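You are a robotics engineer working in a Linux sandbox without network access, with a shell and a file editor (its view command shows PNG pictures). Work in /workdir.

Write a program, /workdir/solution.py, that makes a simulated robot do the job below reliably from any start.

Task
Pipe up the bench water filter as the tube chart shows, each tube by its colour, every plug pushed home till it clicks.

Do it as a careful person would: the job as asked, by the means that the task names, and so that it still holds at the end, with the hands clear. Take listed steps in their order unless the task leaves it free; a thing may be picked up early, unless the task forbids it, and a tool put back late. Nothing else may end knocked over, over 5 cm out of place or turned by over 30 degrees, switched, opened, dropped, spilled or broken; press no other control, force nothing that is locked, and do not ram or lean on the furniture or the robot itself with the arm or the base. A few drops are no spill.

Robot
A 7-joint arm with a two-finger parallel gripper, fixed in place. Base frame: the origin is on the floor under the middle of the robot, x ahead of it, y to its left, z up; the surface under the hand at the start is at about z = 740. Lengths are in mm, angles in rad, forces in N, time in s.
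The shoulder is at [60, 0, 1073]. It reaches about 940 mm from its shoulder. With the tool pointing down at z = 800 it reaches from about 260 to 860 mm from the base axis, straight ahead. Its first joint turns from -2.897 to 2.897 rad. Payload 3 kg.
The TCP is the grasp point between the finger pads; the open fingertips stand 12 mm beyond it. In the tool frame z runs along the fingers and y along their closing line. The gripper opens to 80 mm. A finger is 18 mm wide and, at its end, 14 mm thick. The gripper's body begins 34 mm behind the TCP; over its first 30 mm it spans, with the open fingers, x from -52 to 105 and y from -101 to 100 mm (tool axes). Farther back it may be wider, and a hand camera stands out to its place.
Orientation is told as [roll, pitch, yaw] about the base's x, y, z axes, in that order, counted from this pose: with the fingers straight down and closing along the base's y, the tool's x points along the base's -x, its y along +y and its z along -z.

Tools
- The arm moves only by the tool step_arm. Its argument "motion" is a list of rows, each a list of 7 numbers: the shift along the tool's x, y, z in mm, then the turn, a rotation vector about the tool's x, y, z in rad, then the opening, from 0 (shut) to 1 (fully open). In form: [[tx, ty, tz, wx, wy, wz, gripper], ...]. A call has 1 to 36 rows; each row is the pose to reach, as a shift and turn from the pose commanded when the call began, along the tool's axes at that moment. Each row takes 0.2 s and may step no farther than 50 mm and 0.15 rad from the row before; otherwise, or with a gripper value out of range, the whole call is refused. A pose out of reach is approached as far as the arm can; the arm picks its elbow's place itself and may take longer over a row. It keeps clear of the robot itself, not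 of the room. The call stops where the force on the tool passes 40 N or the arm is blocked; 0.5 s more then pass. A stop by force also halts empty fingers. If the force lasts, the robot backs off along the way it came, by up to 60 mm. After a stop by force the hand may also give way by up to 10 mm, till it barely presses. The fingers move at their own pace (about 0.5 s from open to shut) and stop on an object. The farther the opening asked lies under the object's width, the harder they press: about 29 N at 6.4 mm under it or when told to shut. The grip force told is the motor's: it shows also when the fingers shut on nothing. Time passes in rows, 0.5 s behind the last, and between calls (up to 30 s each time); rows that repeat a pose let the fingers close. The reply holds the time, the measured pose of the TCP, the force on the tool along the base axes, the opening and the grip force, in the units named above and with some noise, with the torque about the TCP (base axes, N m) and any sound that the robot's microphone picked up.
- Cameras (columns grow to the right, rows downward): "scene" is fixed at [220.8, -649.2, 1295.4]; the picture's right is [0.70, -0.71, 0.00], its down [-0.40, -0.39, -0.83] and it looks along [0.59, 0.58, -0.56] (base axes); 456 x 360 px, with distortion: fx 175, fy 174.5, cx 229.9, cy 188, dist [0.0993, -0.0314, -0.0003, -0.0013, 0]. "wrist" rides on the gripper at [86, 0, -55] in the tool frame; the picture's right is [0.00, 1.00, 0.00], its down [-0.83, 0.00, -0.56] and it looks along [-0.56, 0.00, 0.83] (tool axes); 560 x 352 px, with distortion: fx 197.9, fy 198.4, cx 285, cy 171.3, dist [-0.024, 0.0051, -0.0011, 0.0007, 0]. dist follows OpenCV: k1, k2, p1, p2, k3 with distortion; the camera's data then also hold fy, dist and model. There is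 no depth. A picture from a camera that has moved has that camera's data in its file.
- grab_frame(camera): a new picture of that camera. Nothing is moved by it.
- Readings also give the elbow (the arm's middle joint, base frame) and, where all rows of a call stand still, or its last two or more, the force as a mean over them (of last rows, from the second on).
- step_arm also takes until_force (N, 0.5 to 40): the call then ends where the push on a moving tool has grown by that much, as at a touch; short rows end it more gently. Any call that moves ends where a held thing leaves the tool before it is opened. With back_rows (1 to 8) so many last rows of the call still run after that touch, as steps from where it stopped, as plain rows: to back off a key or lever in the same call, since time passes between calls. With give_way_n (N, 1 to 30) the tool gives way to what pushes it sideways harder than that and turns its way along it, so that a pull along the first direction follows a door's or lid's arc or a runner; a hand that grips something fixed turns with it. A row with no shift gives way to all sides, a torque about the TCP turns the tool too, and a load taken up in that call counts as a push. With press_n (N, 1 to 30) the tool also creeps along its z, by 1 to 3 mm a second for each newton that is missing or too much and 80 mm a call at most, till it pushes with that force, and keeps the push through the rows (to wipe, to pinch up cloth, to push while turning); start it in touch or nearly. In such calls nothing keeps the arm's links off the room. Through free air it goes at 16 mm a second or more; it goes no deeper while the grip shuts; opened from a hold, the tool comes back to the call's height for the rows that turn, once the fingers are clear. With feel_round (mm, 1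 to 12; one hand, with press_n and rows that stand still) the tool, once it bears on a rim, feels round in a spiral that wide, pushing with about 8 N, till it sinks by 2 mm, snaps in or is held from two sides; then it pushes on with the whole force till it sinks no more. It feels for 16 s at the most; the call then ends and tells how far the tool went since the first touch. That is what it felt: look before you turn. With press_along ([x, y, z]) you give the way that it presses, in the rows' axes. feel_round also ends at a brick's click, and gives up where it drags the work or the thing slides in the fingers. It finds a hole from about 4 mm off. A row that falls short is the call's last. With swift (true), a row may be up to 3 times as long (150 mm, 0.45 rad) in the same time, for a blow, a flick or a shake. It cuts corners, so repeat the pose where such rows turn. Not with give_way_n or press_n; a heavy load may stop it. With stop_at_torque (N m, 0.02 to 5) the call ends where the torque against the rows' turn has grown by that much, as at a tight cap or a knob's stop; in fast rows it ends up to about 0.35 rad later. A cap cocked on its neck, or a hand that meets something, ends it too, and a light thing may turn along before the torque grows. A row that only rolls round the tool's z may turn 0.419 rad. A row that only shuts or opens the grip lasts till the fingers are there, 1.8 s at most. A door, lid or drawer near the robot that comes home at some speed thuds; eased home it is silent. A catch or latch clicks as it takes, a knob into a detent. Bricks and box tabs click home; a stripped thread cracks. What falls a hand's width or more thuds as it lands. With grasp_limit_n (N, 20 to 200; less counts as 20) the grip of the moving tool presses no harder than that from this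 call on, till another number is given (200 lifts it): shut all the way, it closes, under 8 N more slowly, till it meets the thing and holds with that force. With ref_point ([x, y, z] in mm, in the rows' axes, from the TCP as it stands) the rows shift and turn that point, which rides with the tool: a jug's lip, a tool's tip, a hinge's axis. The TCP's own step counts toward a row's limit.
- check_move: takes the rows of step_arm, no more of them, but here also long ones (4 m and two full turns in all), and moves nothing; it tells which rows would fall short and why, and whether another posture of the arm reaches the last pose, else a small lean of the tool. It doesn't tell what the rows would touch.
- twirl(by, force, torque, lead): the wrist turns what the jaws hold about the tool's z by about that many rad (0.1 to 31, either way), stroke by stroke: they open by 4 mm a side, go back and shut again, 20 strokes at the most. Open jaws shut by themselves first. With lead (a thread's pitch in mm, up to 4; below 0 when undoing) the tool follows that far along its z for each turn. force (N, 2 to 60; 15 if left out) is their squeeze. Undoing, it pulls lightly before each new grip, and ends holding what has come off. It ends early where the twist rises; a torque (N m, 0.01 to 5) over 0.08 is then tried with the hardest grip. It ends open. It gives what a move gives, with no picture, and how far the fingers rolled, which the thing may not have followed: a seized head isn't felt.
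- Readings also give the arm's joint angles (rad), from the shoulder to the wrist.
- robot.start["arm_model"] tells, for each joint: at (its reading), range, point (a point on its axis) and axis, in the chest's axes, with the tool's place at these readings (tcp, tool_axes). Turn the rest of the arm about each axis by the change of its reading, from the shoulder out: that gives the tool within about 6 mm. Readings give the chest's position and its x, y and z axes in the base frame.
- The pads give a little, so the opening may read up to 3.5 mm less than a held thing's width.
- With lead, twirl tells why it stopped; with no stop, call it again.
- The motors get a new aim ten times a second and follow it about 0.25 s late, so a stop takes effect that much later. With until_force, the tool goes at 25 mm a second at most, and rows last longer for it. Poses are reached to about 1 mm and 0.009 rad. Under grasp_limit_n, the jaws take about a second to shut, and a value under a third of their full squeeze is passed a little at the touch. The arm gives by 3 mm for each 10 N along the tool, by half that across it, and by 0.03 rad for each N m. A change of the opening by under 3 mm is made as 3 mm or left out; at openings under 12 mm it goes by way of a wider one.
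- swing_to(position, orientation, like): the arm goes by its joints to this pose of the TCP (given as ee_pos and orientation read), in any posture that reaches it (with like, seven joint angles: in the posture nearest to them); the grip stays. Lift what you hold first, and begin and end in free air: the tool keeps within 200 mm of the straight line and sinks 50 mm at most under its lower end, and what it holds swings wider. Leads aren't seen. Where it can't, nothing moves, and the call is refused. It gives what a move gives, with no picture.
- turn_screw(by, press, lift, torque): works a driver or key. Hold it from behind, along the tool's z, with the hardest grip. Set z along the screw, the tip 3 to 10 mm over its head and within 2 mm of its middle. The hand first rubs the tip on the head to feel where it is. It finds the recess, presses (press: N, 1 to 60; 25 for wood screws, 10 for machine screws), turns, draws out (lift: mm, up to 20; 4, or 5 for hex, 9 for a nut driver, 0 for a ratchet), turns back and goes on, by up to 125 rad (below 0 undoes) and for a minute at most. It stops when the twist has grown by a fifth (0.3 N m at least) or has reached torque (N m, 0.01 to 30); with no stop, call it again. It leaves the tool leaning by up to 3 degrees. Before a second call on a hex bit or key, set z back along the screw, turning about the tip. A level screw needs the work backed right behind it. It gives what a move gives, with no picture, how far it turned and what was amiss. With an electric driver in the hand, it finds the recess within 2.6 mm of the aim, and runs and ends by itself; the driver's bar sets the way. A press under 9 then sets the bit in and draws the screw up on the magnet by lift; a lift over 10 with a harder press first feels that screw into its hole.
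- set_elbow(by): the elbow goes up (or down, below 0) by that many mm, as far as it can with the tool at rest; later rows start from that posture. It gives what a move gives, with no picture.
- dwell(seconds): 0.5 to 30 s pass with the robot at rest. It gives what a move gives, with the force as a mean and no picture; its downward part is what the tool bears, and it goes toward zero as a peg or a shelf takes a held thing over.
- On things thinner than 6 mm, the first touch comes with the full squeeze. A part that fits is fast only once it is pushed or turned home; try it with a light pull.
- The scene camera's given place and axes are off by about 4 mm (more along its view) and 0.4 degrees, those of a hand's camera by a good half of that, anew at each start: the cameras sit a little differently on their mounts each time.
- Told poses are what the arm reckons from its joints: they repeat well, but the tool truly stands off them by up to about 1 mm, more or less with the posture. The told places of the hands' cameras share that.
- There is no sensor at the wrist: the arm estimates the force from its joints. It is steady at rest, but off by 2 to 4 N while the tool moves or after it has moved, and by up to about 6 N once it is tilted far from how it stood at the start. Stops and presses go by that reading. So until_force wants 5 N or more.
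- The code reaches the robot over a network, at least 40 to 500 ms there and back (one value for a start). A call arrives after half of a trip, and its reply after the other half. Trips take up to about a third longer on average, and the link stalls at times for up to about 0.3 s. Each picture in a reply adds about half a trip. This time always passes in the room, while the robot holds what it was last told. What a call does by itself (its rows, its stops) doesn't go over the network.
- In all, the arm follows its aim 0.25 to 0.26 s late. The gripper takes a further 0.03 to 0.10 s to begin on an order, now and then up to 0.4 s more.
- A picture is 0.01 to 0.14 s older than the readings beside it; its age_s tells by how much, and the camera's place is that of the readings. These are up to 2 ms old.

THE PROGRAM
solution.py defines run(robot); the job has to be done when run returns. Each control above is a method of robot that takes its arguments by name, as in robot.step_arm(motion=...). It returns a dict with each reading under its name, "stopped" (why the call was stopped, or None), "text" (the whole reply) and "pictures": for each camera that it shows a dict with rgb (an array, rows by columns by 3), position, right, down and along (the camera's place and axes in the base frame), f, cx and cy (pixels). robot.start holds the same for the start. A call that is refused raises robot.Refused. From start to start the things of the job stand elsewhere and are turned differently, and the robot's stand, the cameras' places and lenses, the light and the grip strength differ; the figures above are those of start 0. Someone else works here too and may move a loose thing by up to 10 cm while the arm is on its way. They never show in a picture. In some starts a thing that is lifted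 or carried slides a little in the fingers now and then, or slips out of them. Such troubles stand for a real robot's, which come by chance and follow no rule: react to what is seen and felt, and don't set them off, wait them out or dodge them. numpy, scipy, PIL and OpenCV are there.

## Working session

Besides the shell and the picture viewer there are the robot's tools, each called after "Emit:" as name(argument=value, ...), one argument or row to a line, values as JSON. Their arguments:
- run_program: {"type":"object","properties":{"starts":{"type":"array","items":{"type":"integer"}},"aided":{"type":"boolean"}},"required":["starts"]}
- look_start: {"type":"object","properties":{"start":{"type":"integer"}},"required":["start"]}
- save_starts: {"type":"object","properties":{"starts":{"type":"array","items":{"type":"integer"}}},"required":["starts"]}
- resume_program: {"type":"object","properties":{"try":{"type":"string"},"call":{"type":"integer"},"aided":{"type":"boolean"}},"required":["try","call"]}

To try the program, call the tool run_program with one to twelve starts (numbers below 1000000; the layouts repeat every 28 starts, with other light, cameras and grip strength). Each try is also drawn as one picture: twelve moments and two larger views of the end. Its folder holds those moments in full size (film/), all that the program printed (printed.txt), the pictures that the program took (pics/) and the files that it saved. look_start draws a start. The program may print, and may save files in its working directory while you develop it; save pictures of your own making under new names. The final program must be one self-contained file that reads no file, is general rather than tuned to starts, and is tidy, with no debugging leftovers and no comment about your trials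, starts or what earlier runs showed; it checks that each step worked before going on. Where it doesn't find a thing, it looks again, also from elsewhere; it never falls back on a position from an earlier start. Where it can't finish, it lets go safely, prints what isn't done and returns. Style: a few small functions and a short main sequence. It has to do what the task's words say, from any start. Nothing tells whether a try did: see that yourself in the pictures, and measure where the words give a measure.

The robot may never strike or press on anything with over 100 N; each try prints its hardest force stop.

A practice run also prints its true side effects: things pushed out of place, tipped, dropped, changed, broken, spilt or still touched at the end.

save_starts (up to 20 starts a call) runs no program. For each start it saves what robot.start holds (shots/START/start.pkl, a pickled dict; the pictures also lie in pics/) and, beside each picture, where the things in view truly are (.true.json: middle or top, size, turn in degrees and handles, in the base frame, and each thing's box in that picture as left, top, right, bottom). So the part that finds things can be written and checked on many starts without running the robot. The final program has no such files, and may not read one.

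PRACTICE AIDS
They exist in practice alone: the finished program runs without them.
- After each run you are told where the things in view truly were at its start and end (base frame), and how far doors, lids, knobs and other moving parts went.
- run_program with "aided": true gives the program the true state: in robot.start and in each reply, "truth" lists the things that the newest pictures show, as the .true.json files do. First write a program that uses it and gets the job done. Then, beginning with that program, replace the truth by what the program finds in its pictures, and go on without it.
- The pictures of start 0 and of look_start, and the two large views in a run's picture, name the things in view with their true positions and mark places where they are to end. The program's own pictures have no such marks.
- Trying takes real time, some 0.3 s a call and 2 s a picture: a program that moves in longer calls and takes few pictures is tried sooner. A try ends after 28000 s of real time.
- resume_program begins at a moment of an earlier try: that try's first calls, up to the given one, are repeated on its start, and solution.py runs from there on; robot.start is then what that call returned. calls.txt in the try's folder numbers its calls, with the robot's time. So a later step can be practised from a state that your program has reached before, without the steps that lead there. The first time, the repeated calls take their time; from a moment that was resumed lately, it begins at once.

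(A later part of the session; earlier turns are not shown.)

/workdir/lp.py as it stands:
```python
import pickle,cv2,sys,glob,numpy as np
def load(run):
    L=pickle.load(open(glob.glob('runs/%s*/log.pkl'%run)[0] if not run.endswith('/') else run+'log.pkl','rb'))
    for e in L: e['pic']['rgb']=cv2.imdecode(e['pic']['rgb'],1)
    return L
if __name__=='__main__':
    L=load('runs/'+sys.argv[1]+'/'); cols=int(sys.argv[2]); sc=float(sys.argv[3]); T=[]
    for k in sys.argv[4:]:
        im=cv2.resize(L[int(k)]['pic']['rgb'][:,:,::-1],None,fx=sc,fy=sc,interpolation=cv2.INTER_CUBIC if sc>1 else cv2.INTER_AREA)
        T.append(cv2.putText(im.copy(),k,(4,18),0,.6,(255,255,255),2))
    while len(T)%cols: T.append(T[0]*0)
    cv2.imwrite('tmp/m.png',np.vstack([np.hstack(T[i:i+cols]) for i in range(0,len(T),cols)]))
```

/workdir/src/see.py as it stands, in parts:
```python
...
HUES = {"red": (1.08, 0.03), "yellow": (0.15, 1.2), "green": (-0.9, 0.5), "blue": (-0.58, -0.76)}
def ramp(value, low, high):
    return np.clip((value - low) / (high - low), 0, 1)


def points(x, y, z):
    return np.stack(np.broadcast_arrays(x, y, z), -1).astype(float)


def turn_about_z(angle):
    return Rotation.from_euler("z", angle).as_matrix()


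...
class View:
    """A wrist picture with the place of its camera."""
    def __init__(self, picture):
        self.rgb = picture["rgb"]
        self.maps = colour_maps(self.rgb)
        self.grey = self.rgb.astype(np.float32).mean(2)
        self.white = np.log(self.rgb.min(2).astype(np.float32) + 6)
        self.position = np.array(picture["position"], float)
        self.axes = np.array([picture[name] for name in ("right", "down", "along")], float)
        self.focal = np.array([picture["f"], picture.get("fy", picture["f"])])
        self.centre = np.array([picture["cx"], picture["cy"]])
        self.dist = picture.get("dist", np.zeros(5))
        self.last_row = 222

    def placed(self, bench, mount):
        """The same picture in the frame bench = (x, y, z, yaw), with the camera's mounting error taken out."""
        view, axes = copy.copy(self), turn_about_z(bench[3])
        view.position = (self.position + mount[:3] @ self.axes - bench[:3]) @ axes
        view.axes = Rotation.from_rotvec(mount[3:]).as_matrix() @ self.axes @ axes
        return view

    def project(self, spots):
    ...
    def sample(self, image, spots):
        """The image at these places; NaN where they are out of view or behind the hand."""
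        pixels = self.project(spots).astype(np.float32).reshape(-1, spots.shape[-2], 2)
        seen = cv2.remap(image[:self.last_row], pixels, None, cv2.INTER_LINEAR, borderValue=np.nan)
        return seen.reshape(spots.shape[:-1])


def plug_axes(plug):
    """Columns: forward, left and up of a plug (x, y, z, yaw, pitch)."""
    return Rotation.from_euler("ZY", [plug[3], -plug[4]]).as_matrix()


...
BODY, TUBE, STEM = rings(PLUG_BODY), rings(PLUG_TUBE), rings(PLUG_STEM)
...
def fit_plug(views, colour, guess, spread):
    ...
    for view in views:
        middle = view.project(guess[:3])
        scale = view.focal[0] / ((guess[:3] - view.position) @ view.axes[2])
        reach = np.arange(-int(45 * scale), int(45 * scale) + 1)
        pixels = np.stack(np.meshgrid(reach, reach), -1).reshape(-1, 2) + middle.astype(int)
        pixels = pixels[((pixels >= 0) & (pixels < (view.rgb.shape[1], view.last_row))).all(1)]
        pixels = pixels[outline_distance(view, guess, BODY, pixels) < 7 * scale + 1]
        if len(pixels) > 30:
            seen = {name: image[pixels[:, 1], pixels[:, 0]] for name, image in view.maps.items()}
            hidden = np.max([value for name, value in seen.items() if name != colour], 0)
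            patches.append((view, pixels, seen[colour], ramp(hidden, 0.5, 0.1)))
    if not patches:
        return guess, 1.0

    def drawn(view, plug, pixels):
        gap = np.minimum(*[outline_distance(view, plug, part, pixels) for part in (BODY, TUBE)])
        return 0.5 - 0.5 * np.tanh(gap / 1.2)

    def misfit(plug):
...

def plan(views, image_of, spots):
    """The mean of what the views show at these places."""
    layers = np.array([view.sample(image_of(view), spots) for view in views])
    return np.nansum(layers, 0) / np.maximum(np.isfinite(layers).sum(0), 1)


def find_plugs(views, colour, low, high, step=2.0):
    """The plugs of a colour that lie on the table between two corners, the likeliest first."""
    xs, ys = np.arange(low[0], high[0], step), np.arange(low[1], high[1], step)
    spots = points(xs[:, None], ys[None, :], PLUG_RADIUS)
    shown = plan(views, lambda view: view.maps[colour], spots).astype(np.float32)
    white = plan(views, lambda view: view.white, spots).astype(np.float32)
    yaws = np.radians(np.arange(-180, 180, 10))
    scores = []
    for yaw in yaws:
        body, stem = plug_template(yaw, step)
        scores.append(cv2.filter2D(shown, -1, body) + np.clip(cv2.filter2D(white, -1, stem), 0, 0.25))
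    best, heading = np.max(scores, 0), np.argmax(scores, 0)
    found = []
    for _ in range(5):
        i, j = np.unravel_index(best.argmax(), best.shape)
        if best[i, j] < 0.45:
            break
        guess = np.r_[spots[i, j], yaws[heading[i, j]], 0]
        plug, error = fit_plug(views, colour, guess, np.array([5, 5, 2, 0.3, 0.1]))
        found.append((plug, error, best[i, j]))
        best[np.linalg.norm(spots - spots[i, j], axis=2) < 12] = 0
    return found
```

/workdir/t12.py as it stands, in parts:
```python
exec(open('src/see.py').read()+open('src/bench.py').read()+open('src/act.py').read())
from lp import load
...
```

Emit:
run_program(
  starts=[0],
  aided=true,
)

```text
start 0: the program ran to its end; ended at 238 s after 215 calls; force stops 0; side effects: filter blue tube a is still touched; picture: runs/016_start0/film.png
truly, at the start (base frame, mm): red tube middle [405.0, 173.0, 746.0]; red tube plug middle [486.0, 243.0, 748.0], turned -80.0 degrees; red tube plug middle [508.0, 144.0, 749.0], turned -75.0 degrees; yellow tube middle [485.0, 123.0, 744.0]; yellow tube plug middle [579.0, 179.0, 748.0], turned -89.0 degrees; yellow tube plug middle [580.0, 69.0, 748.0], turned -89.0 degrees; green tube middle [415.0, -6.0, 744.0]; green tube plug middle [523.0, 16.0, 748.0], turned -109.0 degrees; green tube plug middle [487.0, -89.0, 748.0], turned -109.0 degrees; blue tube middle [419.0, -336.0, 744.0]; blue tube plug middle [491.0, -253.0, 748.0], turned -71.0 degrees; blue tube plug middle [526.0, -358.0, 748.0], turned -71.0 degrees
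truly, at the end (base frame, mm): red tube middle [405.0, 173.0, 746.0]; yellow tube middle [485.0, 123.0, 744.0]; yellow tube plug middle [580.0, 69.0, 748.0], turned -89.0 degrees; green tube middle [415.0, -6.0, 744.0]; green tube plug middle [523.0, 16.0, 748.0], turned -109.0 degrees; green tube plug middle [487.0, -89.0, 748.0], turned -109.0 degrees; blue tube middle [490.0, -248.0, 757.0]; blue tube plug middle [587.0, -189.0, 781.0], turned -87.0 degrees; blue tube plug middle [579.0, -323.0, 749.0], turned -102.0 degrees; tube chart middle [931.0, 17.0, 903.0], turned -90.0 degrees
TRIAL 0 0 0 pitch was 0.0 [ -25.3 -139.1   40.     0.     0. ] [ -34.8 -137.2   46.8]
-31.4:-0,0,1 -29.8:1,1,1 -28.6:1,2,1 -27.6:4,3,1 -27.0:5,3,2 -25.2:4,3,2 -24.2:4,2,0 -22.7:5,4,2 -22.3:8,5,1 -21.6:11,5,2 -21.4:13,6,2 -20.5:17,6,3 -17.9:15,6,2SNAP [  -8.3 -138.1   40.     0.     0. ]
  out -18:10 -18:3 -18:-2 -18:-9 -18:-14 -19:-15 -25:-6 -28:-2pop -31:0 -33:0 -35:-0
TRIAL 0 0 1.5 pitch was 0.0 [ -24.3 -139.1   41.     0.     0. ] [ -34.2 -137.3   47.8]
-31.6:-0,1,-0 -30.3:1,1,-1 -29.2:2,1,-3 -27.8:3,2,-3 -27.1:4,2,-3 -25.9:4,1,-2 -23.7:4,1,-2 -22.9:5,1,-2 -22.2:8,2,-2 -21.8:11,2,-0 -21.0:14,3,-1 -20.1:17,3,-2 -18.0:14,2,-0 -16.8:14,3,-2SNAP [  -6.3 -138.1   40.     0.     0. ]
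  out -17:9 -17:3 -17:-3 -17:-10 -17:-16 -18:-17 -20:-18 -26:-7 -30:-3pop -32:-2 -34:-2 -36:-3
TRIAL 0 0 -1.5 pitch was 0.0 [ -23.3 -139.1   39.    -1.     0. ] [ -33.7 -137.3   45.7]
-30.7:-0,-0,1 -29.2:2,1,2 -28.2:3,3,4 -27.6:5,3,4 -26.7:7,2,4 -24.6:5,2,4 -23.1:6,2,4 -22.4:8,2,5 -22.1:10,2,5 -21.3:14,3,6 -20.7:16,3,6 -18.8:16,3,6 -17.2:16,4,7SNAP [  -7.3 -138.1   40.     0.     0. ]
  out -17:12 -17:4 -17:-1 -17:-8 -17:-13 -18:-15 -24:-7 -26:-6 -31:-2pop -32:-0 -34:0
TRIAL 4 0 0 pitch was 2.0 [ -23.3 -138.1   38.     0.     4. ] [ -34.  -137.2   44.5]
-31.2:0,-0,-0 -29.6:0,0,1 -28.8:2,0,0 -28.0:5,2,1 -27.6:8,1,2 -27.0:11,3,3 -24.9:11,3,3 -23.4:11,2,3 -23.4:14,3,6 -23.4:20,5,8 -23.4:24,5,9 -22.2:26,5,8 -22.1:31,4,9 [ -12.3 -138.1   39.     0.     3. ]
  out -22:25 -22:18 -22:14 -22:7 -22:1 -22:-5 -22:-9 -22:-15 -30:-1 -32:-1 -34:-1
TRIAL -4 0 0 pitch was 2.0 [ -24.3 -138.1   42.     0.    -3. ] [ -34.  -136.9   49.2]
-31.3:-0,0,-0 -29.7:-1,-1,0 -28.3:-0,-0,-2 -27.5:2,0,-1 -26.1:4,0,0 -25.0:6,1,1 -24.0:6,1,1 -23.0:7,1,-1 -22.5:11,1,-0 -22.5:15,2,1 -21.3:17,2,2 -20.3:17,1,2 -19.6:18,2,2 -17.2:16,1,1 -15.9:16,1,1SNAP [  -7.3 -138.1   40.     0.    -2. ]
  out -16:11 -16:7 -16:-2 -16:-6 -16:-14 -16:-18 -18:-19 -24:-9 -28:-5pop -29:-2 -32:-3 -34:-2 -36:-3
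TRIAL 0 3 0 pitch was 4.0 [ -24.3 -140.1   40.     2.     0. ] [ -33.8 -138.6   47. ]
-30.9:-1,-0,-0 -29.1:0,0,-1 -28.0:1,2,-1 -26.8:3,3,-2 -26.4:5,3,-2 -25.5:8,3,-1 -24.4:7,3,-1 -22.7:7,3,-1 -22.2:9,3,0 -21.8:13,3,1 -21.4:16,5,2 -20.7:19,6,3 -20.0:23,7,4 -19.8:25,7,5 -17.3:23,7,4 -16.8:24,8,5 -15.7:24,7,5SNAP [  -7.3 -139.1   40.     2.     1. ]
  out -16:22 -16:15 -16:9 -16:2 -16:-4 -16:-10 -16:-15 -16:-21 -18:-21 -24:-13 -28:-4pop -31:-2 -32:-2 -35:-1
```

```bash
cd /workdir; cat > sv.py <<'E'
import sys,os
txt=open('runs/%s/log.txt'%sys.argv[1]).read().split('\n'); ks=[]; last=[]
for j,l in enumerate(txt):
    if ' pic ' in l:
        last.append(l.split()[-1])
        if j+1<len(txt) and (txt[j+1].startswith('loose') or txt[j+1]=='' or txt[j+1].startswith('seated')): ks.append(last[-2])
print(ks); os.system('python lp.py %s 4 0.85 %s'%(sys.argv[1],' '.join(ks[:16])))
E
python sv.py 012_start2; grep -e loose -e plan_grasp runs/012_start2/log.txt | tail -5
```

```text
['10', '16', '22', '28', '34', '40', '46', '52', '58', '64', '67']
plan_grasp    yellow [-105.   -5.] (0.0, [-99.86  -9.17  15.  ], 32)
plan_grasp    yellow [-105.   -5.] (0.0, [-99.86  -9.17  15.  ], 32)
plan_grasp    yellow [-105.   -7.] (0.0, [-99.14 -10.87  15.  ], 32)
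loose_plugs red([-149.22  180.81    8.63    0.56   -0.05])
plan_grasp    red [-149.  181.] (0.0, [-142.96  184.71   15.  ], 32)
```

View /workdir/tmp/m.png

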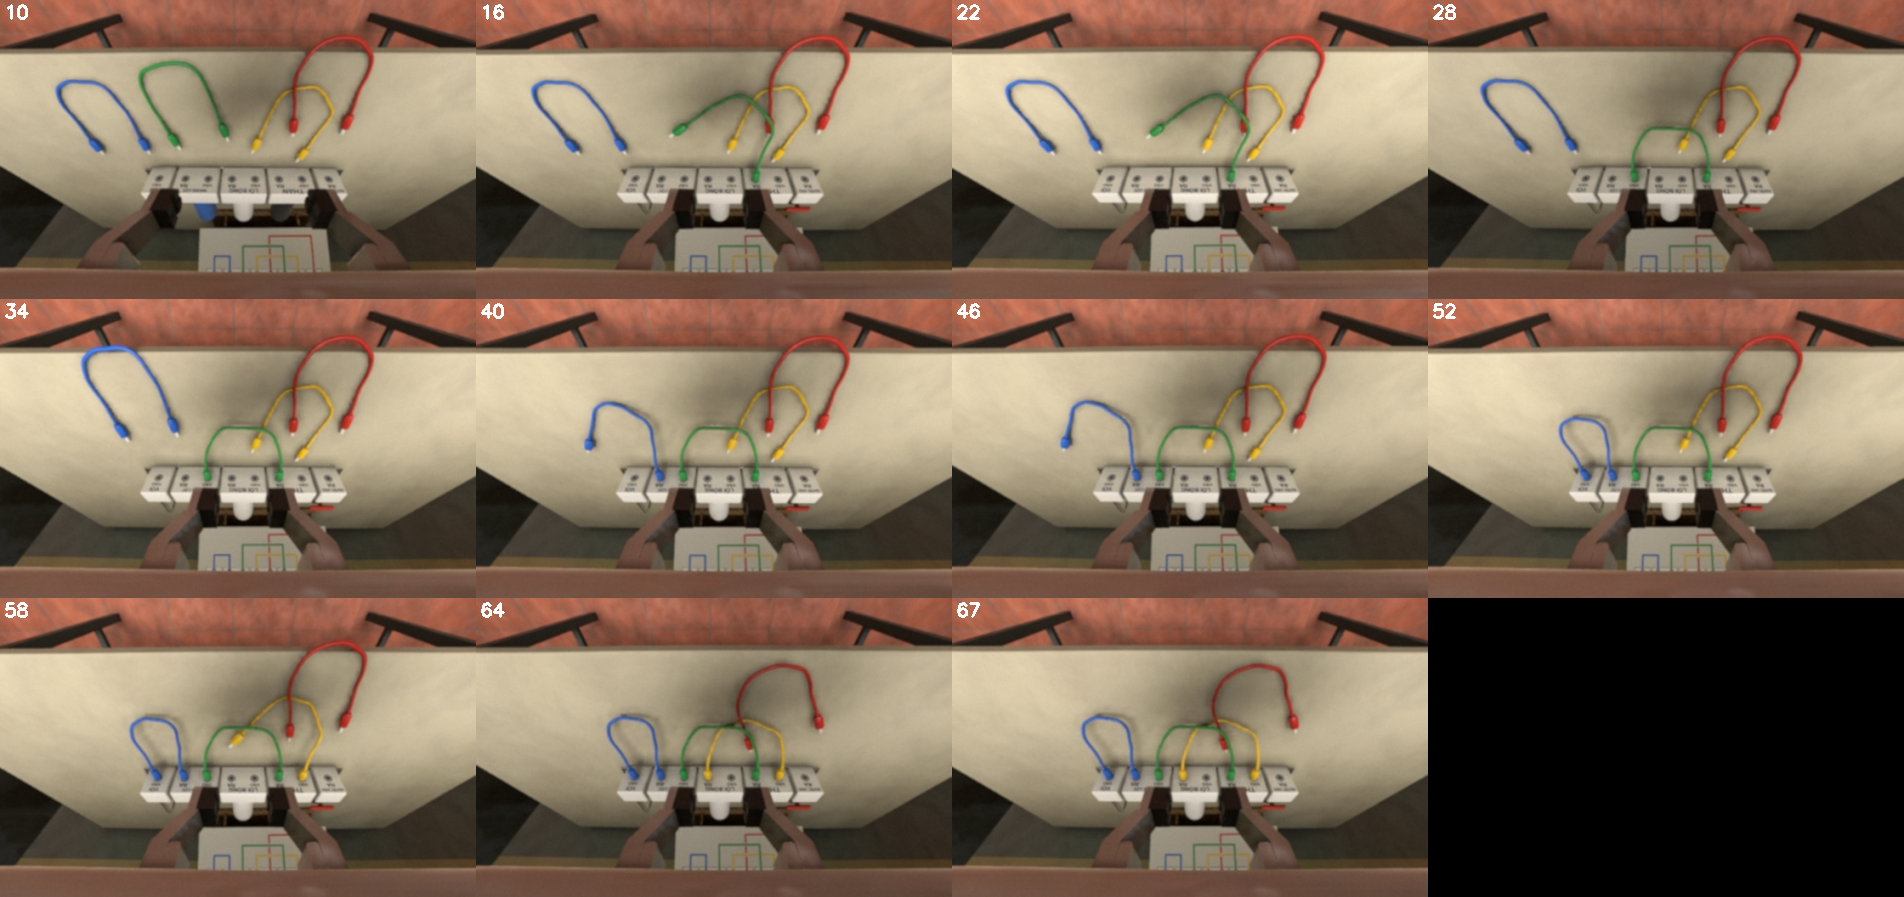

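```bash
cd /workdir; python - <<'E'
s=open('src/see.py').read()
s=s.replace('''        self.grey = self''','''        self.covers = {name: np.max([image for other, image in self.maps.items() if other != name], 0) for name in HUES}
        self.grey = self''')
s=s.replace('''            seen = {name: image[pixels[:, 1], pixels[:, 0]] for name, image in view.maps.items()}
            hidden = np.max([value for name, value in seen.items() if name != colour], 0)
            patches.append((view, pixels, seen[colour], ramp(hidden, 0.5, 0.1)))''','''            where = pixels[:, 1], pixels[:, 0]
            patches.append((view, pixels, view.maps[colour][where], ramp(view.covers[colour][where], 0.5, 0.1)))''')
s=s.replace('''        self.covers = {name: np.max([image for other, image in self.maps.items() if other != name], 0) for name in HUES}
''','''        self.covers = {name: cv2.dilate(np.max([self.maps[other] for other in HUES if other != name], 0), np.ones((3, 3))) for name in HUES}
''')
a=s.index('def plan(views'); b=s.index('def find_plugs')
s=s[:a]+'''def blend(views, images, colour, spots, unknown):
    """The mean of the images at these places, over the views in which no tube of another colour hides them."""
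    total, weights = 0.1 * unknown, 0.1
    for view, image in zip(views, images):
        weight = np.nan_to_num(ramp(view.sample(view.covers[colour], spots), 0.6, 0.2))
        total, weights = total + weight * np.nan_to_num(view.sample(image, spots)), weights + weight
    return (total / weights).astype(np.float32)


'''+s[b:]
s=s.replace('''    shown = plan(views, lambda view: view.maps[colour], spots).astype(np.float32)
    white = plan(views, lambda view: view.white, spots).astype(np.float32)
''','''    shown = blend(views, [view.maps[colour] for view in views], colour, spots, 0.3)
    white = blend(views, [view.white for view in views], colour, spots, np.median(views[0].white))
''')
s+='''

def trace_tube(views, colour, plug, step=8.0, beam=150):
    """Follow the tube back from a plug; gives rows (x, y, z, heading towards the plug)."""
    images = [cv2.GaussianBlur(view.maps[colour], (0, 0), 1.3) for view in views]
    turns, climbs = (grid.ravel() for grid in np.meshgrid(np.radians([-24, -12, -5, 0, 5, 12, 24]), [-2.0, 0, 2.0]))
    paths, scores = np.r_[plug[:3] - 8 * plug_axes(plug)[:, 0], plug[3]][None, None], np.zeros(1)
    for _ in range(33):
        headings = paths[:, -1, 3:] + turns
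        spots = paths[:, -1:, :3] + points(-step * np.cos(headings), -step * np.sin(headings), climbs)
        gains = blend(views, images, colour, spots, 0.45) - 0.8 * turns ** 2 - 0.01 * climbs ** 2 - (spots[..., 2] < 2)
        totals, ends = (scores[:, None] + gains).ravel(), np.dstack([spots, headings]).reshape(-1, 4)
        order = np.argsort(-totals)
        distinct = np.unique(np.round(ends[order] / (2, 2, 2, 0.15)), axis=0, return_index=True)[1]
        kept = order[np.sort(distinct)[:beam]]
        paths, scores = np.concatenate([paths[kept // len(turns)], ends[kept, None]], 1), totals[kept]
    return paths[0]
'''
open('src/see.py','w').write(s)
E
cat > dbg.py <<'E'
exec(open('src/see.py').read()+open('src/bench.py').read()+open('src/act.py').read())
from lp import load
import sys,time
np.set_printoptions(suppress=True,precision=2,linewidth=200)
def views_of(L,k): return [View(e['pic']).placed(e['bench'],e['mount']) for e in L[k-1:k+2]]
def truths(L,k,col):
    e=L[k]; T={}
    for x in L[k-1:k+2]:
        for t in x['truth'] or []:
            if t['name']==col+' tube plug':
                yaw=np.radians(t['yaw']+90)-e['bench'][3]; T[tuple(t['centre'])]=np.r_[(t['centre']-e['bench'][:3])@turn_about_z(e['bench'][3])-17*np.array([np.cos(yaw),np.sin(yaw),0]),yaw,np.radians(t['tilt']-90)]
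    return list(T.values())
def draw(im,v,p,k,col=(255,255,255)):
    for part in (BODY,STEM):
        uv=(v.project(p[:3]+part@plug_axes(p).T)+.5)*k-.5
        cv2.polylines(im,[cv2.convexHull(np.round(uv).astype(np.int32))],True,col,1,cv2.LINE_AA)
def dots(im,v,P,k,col=(255,255,255)):
    for uv in (v.project(P[:,:3])+.5)*k-.5: cv2.circle(im,tuple(np.round(uv).astype(int)),1,col,-1)
E
cat > t13.py <<'E'
exec(open('dbg.py').read())
L=load('runs/012_start2/'); T=[]
for k in (16,58,64):
    V=views_of(L,k); ims=[cv2.resize(v.rgb[:230,:,::-1],None,fx=1.6,fy=1.6,interpolation=cv2.INTER_CUBIC) for v in V]
    for col in HUES:
        t0=time.time(); F=find_plugs(V,col,(-290,-480),(110,480)); t1=time.time()
        print(k,col,'true',*[t[:4] for t in truths(L,k,col)])
        for p,e,sc in F: print('     ',p,'%.3f %.2f'%(e,sc))
        for p in truths(L,k,col)[:1]:
            P=trace_tube(V,col,p); print('   trace turn %.1f'%(P[-1,3]-P[0,3]),'minx %.0f'%P[:,0].min(),P[::4,2].round(),round(t1-t0,2),round(time.time()-t1,2))
            for im,v in zip(ims,V): dots(im,v,P,1.6)
    T.append(np.hstack(ims[:2]))
cv2.imwrite('tmp/m.png',np.vstack(T))
E
python t13.py
```

```text
16 red true [-153.7   193.11    8.46    0.07] [-144.73   92.67    9.46    0.16]
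      [-154.03  192.15    8.52    0.09    0.02] 0.022 1.07
      [-144.97   92.27   10.21    0.19   -0.08] 0.050 0.88
      [-136.63  193.16    8.37    3.18    0.04] 0.162 0.88
      [-126.72   94.46    9.52    3.23    0.02] 0.189 0.80
      [-272.48  161.36    0.55    1.17   -0.25] 0.338 0.66
   trace turn 3.2 minx -280 [8. 4. 2. 2. 2. 4. 6. 8. 8.] 0.67 0.12
16 yellow true [-63.81 135.63   8.46  -0.28] [-93.89  30.17   8.46  -0.28]
      [-94.36  29.84   7.83  -0.28   0.  ] 0.028 1.06
      [-64.38 135.44   8.19  -0.28   0.01] 0.024 1.03
      [-47.83 130.16   7.71   2.83   0.08] 0.134 0.79
      [-77.53  25.05   7.76   2.87   0.05] 0.141 0.79
      [-47.85 130.79   8.3   -3.39   0.02] 0.121 0.64
   trace turn 3.1 minx -210 [8. 4. 2. 2. 2. 2. 2. 2. 2.] 0.59 0.12
16 green true [-23.3   84.4   40.46   0.  ] [-130.13  -68.71    9.46   -0.9 ]
      [-130.6   -69.22    8.2    -0.93   -0.  ] 0.041 1.05
      [-120.18  -83.82    8.89    2.17   -0.04] 0.159 0.75
      [-119.89  -85.06    8.01    2.15    0.06] 0.176 0.59
      [-129.6   -70.42    7.89   -0.91    0.04] 0.048 0.59
      [-119.6   -83.71    8.9     2.22   -0.04] 0.145 0.53
   trace turn 2.1 minx -194 [40. 36. 30. 26. 18. 10.  6.  2.  2.] 0.69 0.12
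16 blue true [ -90.94 -214.1     8.46    0.04] [ -87.07 -323.69    8.46    0.04]
      [ -91.2  -214.7     7.65    0.02    0.01] 0.016 1.04
      [ -87.21 -324.85    7.98    0.01   -0.  ] 0.015 1.03
      [ -74.24 -213.88    7.89   -3.09   -0.  ] 0.142 0.83
      [ -69.78 -324.14    7.94   -3.09    0.02] 0.134 0.83
      [ -87.27 -324.87    7.83    0.01    0.01] 0.034 0.60
   trace turn 3.2 minx -219 [8. 4. 2. 2. 2. 2. 2. 2. 2.] 0.49 0.11
58 red true [-155.08  189.99    8.46    0.09] [-129.83   90.31    9.46    0.18]
      [-156.31  189.54    8.69    0.11   -0.  ] 0.019 1.05
      [-130.21   90.24    9.98    0.18   -0.08] 0.026 0.99
      [-112.62   92.67    8.09    3.26    0.12] 0.155 0.89
      [-139.01  191.08    8.      3.22    0.09] 0.156 0.86
      [-270.17  109.09    5.49   -1.23    0.03] 0.341 0.70
   trace turn 3.4 minx -273 [8. 4. 4. 4. 4. 6. 6. 8. 8.] 0.61 0.12
58 yellow true [-23.46 138.14  40.46   0.  ] [-104.62   -4.86    8.46   -0.63]
      [-105.44   -5.18    7.56   -0.62    0.02] 0.026 1.06
      [-91.11 -15.31   8.     2.54  -0.01] 0.137 0.80
      [-90.65 -15.25   7.93   2.57   0.  ] 0.156 0.62
      [-91.13 -15.12   8.05  -3.73  -0.01] 0.126 0.57
      [-103.99   -6.14    7.43   -0.62    0.07] 0.042 0.54
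   trace turn 2.4 minx -187 [40. 34. 28. 22. 14.  8.  4.  2.  2.] 0.65 0.12
58 green true [-22.58  83.4   40.46   0.02] [-22.78 -82.48  40.46   0.  ]
      [-156.28  189.68    8.34    0.12    0.  ] 0.051 0.51
      [-105.45   -5.71    7.81   -0.61    0.01] 0.298 0.50
      [-127.33   90.05    6.86    0.1    -0.18] 0.413 0.48
   trace turn 2.7 minx -139 [40. 36. 30. 26. 24. 24. 24. 26. 30.] 0.44 0.12
58 blue true [ -22.61 -136.22   40.46    0.  ] [ -22.41 -199.86   40.46    0.  ]
      [-130.04   90.59    9.03    0.14   -0.03] 0.093 0.52
      [-105.62   -5.49    7.88   -0.6     0.  ] 0.051 0.52
      [-156.28  189.68    8.34    0.12    0.  ] 0.051 0.51
   trace turn 3.4 minx -157 [40. 34. 30. 24. 20. 20. 20. 24. 30.] 0.42 0.12
64 red true [-147.89  180.87    8.46    0.53] [-91.59  58.85   9.46   0.33]
      [-149.22  180.81    8.63    0.56   -0.05] 0.016 1.11
      [-91.87  58.59   9.5    0.33  -0.08] 0.048 1.04
      [-134.62  189.38    7.72   -2.62    0.09] 0.183 0.87
      [-74.51  63.36   9.01  -2.93   0.  ] 0.166 0.87
      [-148.62  181.21    8.34    0.54   -0.03] 0.030 0.67
   trace turn 2.9 minx -241 [8. 4. 4. 4. 4. 4. 6. 8. 8.] 0.6 0.12
64 yellow true [-23.46 137.84  40.46   0.02] [-22.95 -25.91  40.46   0.  ]
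      [-149.07  181.21    8.08    0.54   -0.01] 0.052 0.53
      [-134.08   55.55    4.98   -1.53   -0.09] 0.375 0.53
      [-91.37  59.03   8.52   0.35  -0.04] 0.147 0.52
      [-118.35    0.07   11.21    2.54   -0.28] 0.441 0.49
      [-137.16   46.      5.18   -1.74   -0.  ] 0.354 0.48
   trace turn -0.7 minx -233 [40. 32. 24. 16.  8.  6.  6.  6.  6.] 0.65 0.11
64 green true [-22.58  83.4   40.46   0.02] [-22.78 -82.48  40.46   0.  ]
      [-149.07  181.21    8.08    0.54   -0.01] 0.052 0.53
      [  1.75 -63.07   7.17   0.11  -0.21] 0.410 0.50
      [-92.43  60.25   8.73   0.36  -0.06] 0.281 0.50
      [-93.43  59.39   8.88   0.44  -0.11] 0.231 0.48
      [ 19.47 128.26   4.18  -2.58   0.32] 0.508 0.47
   trace turn 2.7 minx -139 [40. 36. 28. 26. 22. 22. 22. 26. 30.] 0.61 0.12
64 blue true [ -22.61 -136.22   40.46    0.  ] [ -22.41 -199.86   40.46    0.  ]
      [-149.07  181.21    8.08    0.54   -0.01] 0.052 0.53
      [-91.37  59.02   8.54   0.35  -0.04] 0.151 0.52
   trace turn 3.4 minx -157 [40. 34. 30. 24. 20. 20. 20. 24. 28.] 0.4 0.12
```

View /workdir/tmp/m.png

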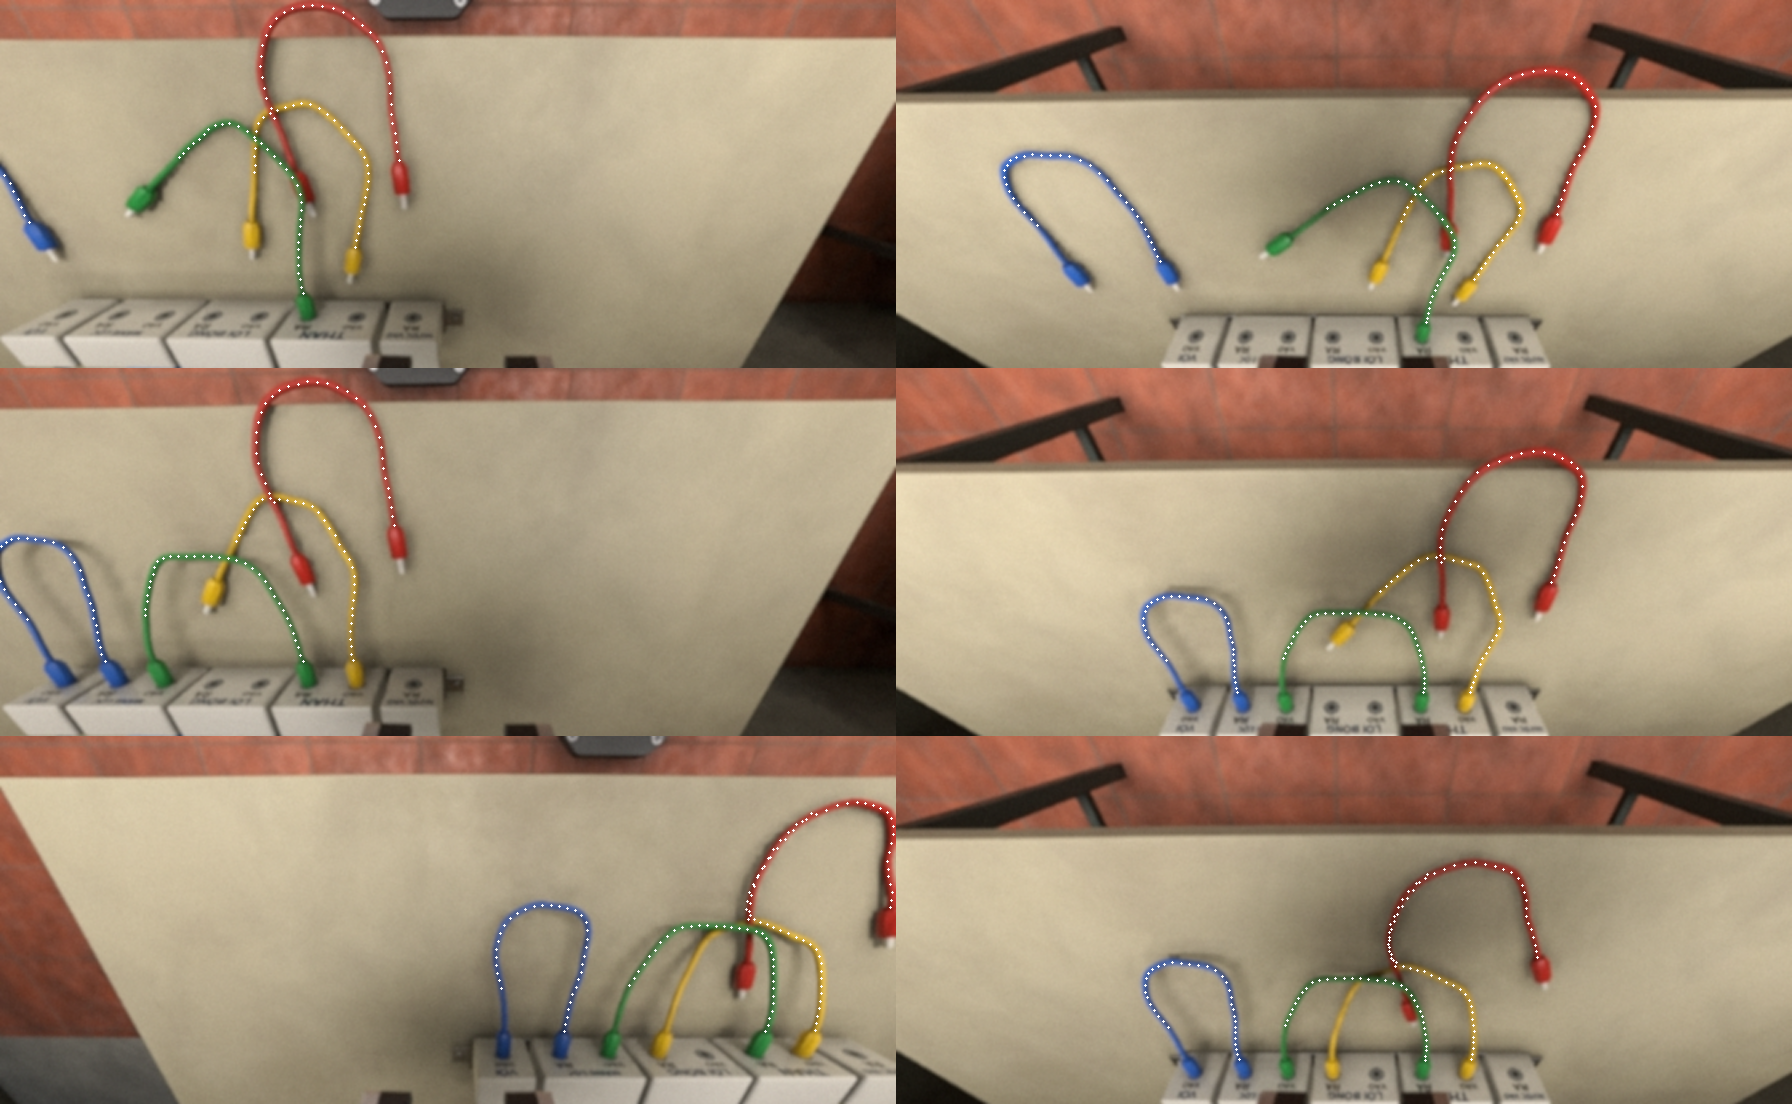

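```bash
cd /workdir && ls && cat build.sh && cat src/see.py
```

```text
base.py
build.sh
cam.py
dbg.py
lp.py
mont.py
pics
runs
shots
solution.py
src
start0
sv.py
t1.py
t10.py
t11.py
t12.py
t13.py
t2.py
t3.py
t4.py
t5.py
t6.py
t7.py
t8.py
t9.py
tmp
vis0.py
cd /workdir; cat src/see.py src/bench.py src/act.py src/dev.py > solution.py; python -m pyflakes solution.py 2>/dev/null; python -c "import solution"
import copy
from collections import Counter

import cv2
import numpy as np
from scipy.optimize import least_squares
from scipy.spatial.transform import Rotation

UP = np.array([0.0, 0.0, 1.0])
TABLE_Z = 740.0
PORT_Y = np.array([200.0, 137, 83, 27, -27, -83, -137, -200])
PORT_Z = 40.0
PLUG_RADIUS = 8.0
PLUG_BODY = [(-7, 5.7), (0, 8.2), (23, 8.2)]
PLUG_TUBE = [(-41, 3.2), (-7, 3.2)]
PLUG_STEM = [(23, 3.2), (39, 3.2)]
PLUG_SHOULDER, PLUG_TIP = 23.0, 39.0
HUES = {"red": (1.08, 0.03), "yellow": (0.15, 1.2), "green": (-0.9, 0.5), "blue": (-0.58, -0.76)}


def ramp(value, low, high):
    return np.clip((value - low) / (high - low), 0, 1)


def points(x, y, z):
    return np.stack(np.broadcast_arrays(x, y, z), -1).astype(float)


def turn_about_z(angle):
    return Rotation.from_euler("z", angle).as_matrix()


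def colour_maps(rgb):
    """How fully each pixel shows each tube colour, from 0 to 1, whatever the light."""
    chroma = -np.diff(np.log(rgb.astype(np.float32) + 6), axis=2)
    plain = np.linalg.norm(chroma - (0.08, 0.22), axis=2) < 0.2
    chroma -= np.median(chroma[plain], axis=0)
    maps = {}
    for colour, (p, q) in HUES.items():
        along = chroma @ np.float32([p, q]) / (p * p + q * q)
        across = chroma @ np.float32([-q, p]) / (p * p + q * q)
        maps[colour] = ramp(along, 0.12, 0.75) * ramp(abs(across) / np.maximum(along, 0.1), 0.75, 0.4)
    return maps


class View:
    """A wrist picture with the place of its camera."""

    def __init__(self, picture):
        self.rgb = picture["rgb"]
        self.maps = colour_maps(self.rgb)
        self.covers = {name: cv2.dilate(np.max([self.maps[other] for other in HUES if other != name], 0), np.ones((3, 3))) for name in HUES}
        self.grey = self.rgb.astype(np.float32).mean(2)
        self.white = np.log(self.rgb.min(2).astype(np.float32) + 6)
        self.position = np.array(picture["position"], float)
        self.axes = np.array([picture[name] for name in ("right", "down", "along")], float)
        self.focal = np.array([picture["f"], picture.get("fy", picture["f"])])
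        self.centre = np.array([picture["cx"], picture["cy"]])
        self.dist = picture.get("dist", np.zeros(5))
        self.last_row = 222

    def placed(self, bench, mount):
        """The same picture in the frame bench = (x, y, z, yaw), with the camera's mounting error taken out."""
        view, axes = copy.copy(self), turn_about_z(bench[3])
        view.position = (self.position + mount[:3] @ self.axes - bench[:3]) @ axes
        view.axes = Rotation.from_rotvec(mount[3:]).as_matrix() @ self.axes @ axes
        return view

    def project(self, spots):
        local = (spots - self.position) @ self.axes.T
        depth = np.maximum(local[..., 2], 0.4 * np.hypot(local[..., 0], local[..., 1]))
        x, y = local[..., 0] / depth, local[..., 1] / depth
        k1, k2, p1, p2, k3 = self.dist
        r2 = x * x + y * y
        radial = 1 + r2 * (k1 + r2 * (k2 + r2 * k3))
        bent = [x * radial + 2 * p1 * x * y + p2 * (r2 + 2 * x * x), y * radial + 2 * p2 * x * y + p1 * (r2 + 2 * y * y)]
        return np.stack(bent, -1) * self.focal + self.centre

    def sample(self, image, spots):
        """The image at these places; NaN where they are out of view or behind the hand."""
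        pixels = self.project(spots).astype(np.float32).reshape(-1, spots.shape[-2], 2)
        seen = cv2.remap(image[:self.last_row], pixels, None, cv2.INTER_LINEAR, borderValue=np.nan)
        return seen.reshape(spots.shape[:-1])


def plug_axes(plug):
    """Columns: forward, left and up of a plug (x, y, z, yaw, pitch)."""
    return Rotation.from_euler("ZY", [plug[3], -plug[4]]).as_matrix()


def rings(profile):
    angles = np.linspace(0, 2 * np.pi, 12, endpoint=False)
    return np.vstack([points(s, r * np.cos(angles), r * np.sin(angles)) for s, r in profile])


BODY, TUBE, STEM = rings(PLUG_BODY), rings(PLUG_TUBE), rings(PLUG_STEM)


def outline_distance(view, plug, part, pixels):
    """How far each pixel lies outside the outline of a convex part of the plug."""
    corners = view.project(plug[:3] + part @ plug_axes(plug).T)
    hull = corners[cv2.convexHull(corners.astype(np.float32), returnPoints=False)[:, 0]]
    edges = np.roll(hull, -1, 0) - hull
    normals = edges[:, ::-1] * (1, -1) / np.linalg.norm(edges, axis=1, keepdims=True)
    return (pixels @ normals.T - (hull * normals).sum(1)).max(1)


def fit_plug(views, colour, guess, spread):
    """Lay the plug's outline on its colour in all views. Gives its pose and the share of it that disagrees."""
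    patches = []
    for view in views:
        middle = view.project(guess[:3])
        scale = view.focal[0] / ((guess[:3] - view.position) @ view.axes[2])
        reach = np.arange(-int(45 * scale), int(45 * scale) + 1)
        pixels = np.stack(np.meshgrid(reach, reach), -1).reshape(-1, 2) + middle.astype(int)
        pixels = pixels[((pixels >= 0) & (pixels < (view.rgb.shape[1], view.last_row))).all(1)]
        pixels = pixels[outline_distance(view, guess, BODY, pixels) < 7 * scale + 1]
        if len(pixels) > 30:
            where = pixels[:, 1], pixels[:, 0]
            patches.append((view, pixels, view.maps[colour][where], ramp(view.covers[colour][where], 0.5, 0.1)))
    if not patches:
        return guess, 1.0

    def drawn(view, plug, pixels):
        gap = np.minimum(*[outline_distance(view, plug, part, pixels) for part in (BODY, TUBE)])
        return 0.5 - 0.5 * np.tanh(gap / 1.2)

    def misfit(plug):
        errors = [(drawn(view, plug, pixels) - seen) * weight for view, pixels, seen, weight in patches]
        change = np.r_[(plug - guess)[:3] @ turn_about_z(guess[3]), (plug - guess)[3:]]
        return np.concatenate(errors + [change / spread])

    fit = least_squares(misfit, guess, x_scale=[1, 1, 1, 0.07, 0.07], ftol=1e-3, max_nfev=20)
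    area = sum((drawn(view, fit.x, pixels) * weight).sum() for view, pixels, _, weight in patches)
    return fit.x, 2 * fit.cost / (area + 1)


def plug_template(yaw, step):
    """Weights for a plan view: colour on the body and the tube, none round them, a pale stem ahead."""
    span = np.arange(-40, 40.1, step)
    s = span[:, None] * np.cos(yaw) + span[None, :] * np.sin(yaw)
    t = abs(-span[:, None] * np.sin(yaw) + span[None, :] * np.cos(yaw))

    def band(s0, s1, t0, t1):
        weight = ramp(np.minimum(s - s0, s1 - s), -step / 2, step / 2) * ramp(np.minimum(t - t0, t1 - t), -step / 2, step / 2)
        return (weight / weight.sum()).astype(np.float32)

    colour = (band(0, 22, 3, 7) + band(-18, 22, -9, 3)) / 2 - (band(-2, 24, 10, 15) + band(26, 36, -9, 9) + band(-20, -8, 6, 12)) / 3
    return colour, band(27, 36, -9, 2) - band(27, 36, 5, 9)


def blend(views, images, colour, spots, unknown):
    """The mean of the images at these places, over the views in which no tube of another colour hides them."""
    total, weights = 0.1 * unknown, 0.1
    for view, image in zip(views, images):
        weight = np.nan_to_num(ramp(view.sample(view.covers[colour], spots), 0.6, 0.2))
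        total, weights = total + weight * np.nan_to_num(view.sample(image, spots)), weights + weight
    return (total / weights).astype(np.float32)


def find_plugs(views, colour, low, high, step=2.0):
    """The plugs of a colour that lie on the table between two corners, the likeliest first."""
    xs, ys = np.arange(low[0], high[0], step), np.arange(low[1], high[1], step)
    spots = points(xs[:, None], ys[None, :], PLUG_RADIUS)
    shown = blend(views, [view.maps[colour] for view in views], colour, spots, 0.3)
    white = blend(views, [view.white for view in views], colour, spots, np.median(views[0].white))
    yaws = np.radians(np.arange(-180, 180, 10))
    scores = []
    for yaw in yaws:
        body, stem = plug_template(yaw, step)
        scores.append(cv2.filter2D(shown, -1, body) + np.clip(cv2.filter2D(white, -1, stem), 0, 0.25))
    best, heading = np.max(scores, 0), np.argmax(scores, 0)
    found = []
    for _ in range(5):
        i, j = np.unravel_index(best.argmax(), best.shape)
        if best[i, j] < 0.45:
            break
        guess = np.r_[spots[i, j], yaws[heading[i, j]], 0]
        plug, error = fit_plug(views, colour, guess, np.array([5, 5, 2, 0.3, 0.1]))
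        found.append((plug, error, best[i, j]))
        best[np.linalg.norm(spots - spots[i, j], axis=2) < 12] = 0
    return found


def trace_tube(views, colour, plug, step=8.0, beam=150):
    """Follow the tube back from a plug; gives rows (x, y, z, heading towards the plug)."""
    images = [cv2.GaussianBlur(view.maps[colour], (0, 0), 1.3) for view in views]
    turns, climbs = (grid.ravel() for grid in np.meshgrid(np.radians([-24, -12, -5, 0, 5, 12, 24]), [-2.0, 0, 2.0]))
    paths, scores = np.r_[plug[:3] - 8 * plug_axes(plug)[:, 0], plug[3]][None, None], np.zeros(1)
    for _ in range(33):
        headings = paths[:, -1, 3:] + turns
        spots = paths[:, -1:, :3] + points(-step * np.cos(headings), -step * np.sin(headings), climbs)
        gains = blend(views, images, colour, spots, 0.45) - 0.8 * turns ** 2 - 0.01 * climbs ** 2 - (spots[..., 2] < 2)
        totals, ends = (scores[:, None] + gains).ravel(), np.dstack([spots, headings]).reshape(-1, 4)
        order = np.argsort(-totals)
        distinct = np.unique(np.round(ends[order] / (2, 2, 2, 0.15)), axis=0, return_index=True)[1]
        kept = order[np.sort(distinct)[:beam]]
        paths, scores = np.concatenate([paths[kept // len(turns)], ends[kept, None]], 1), totals[kept]
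    return paths[0]
```

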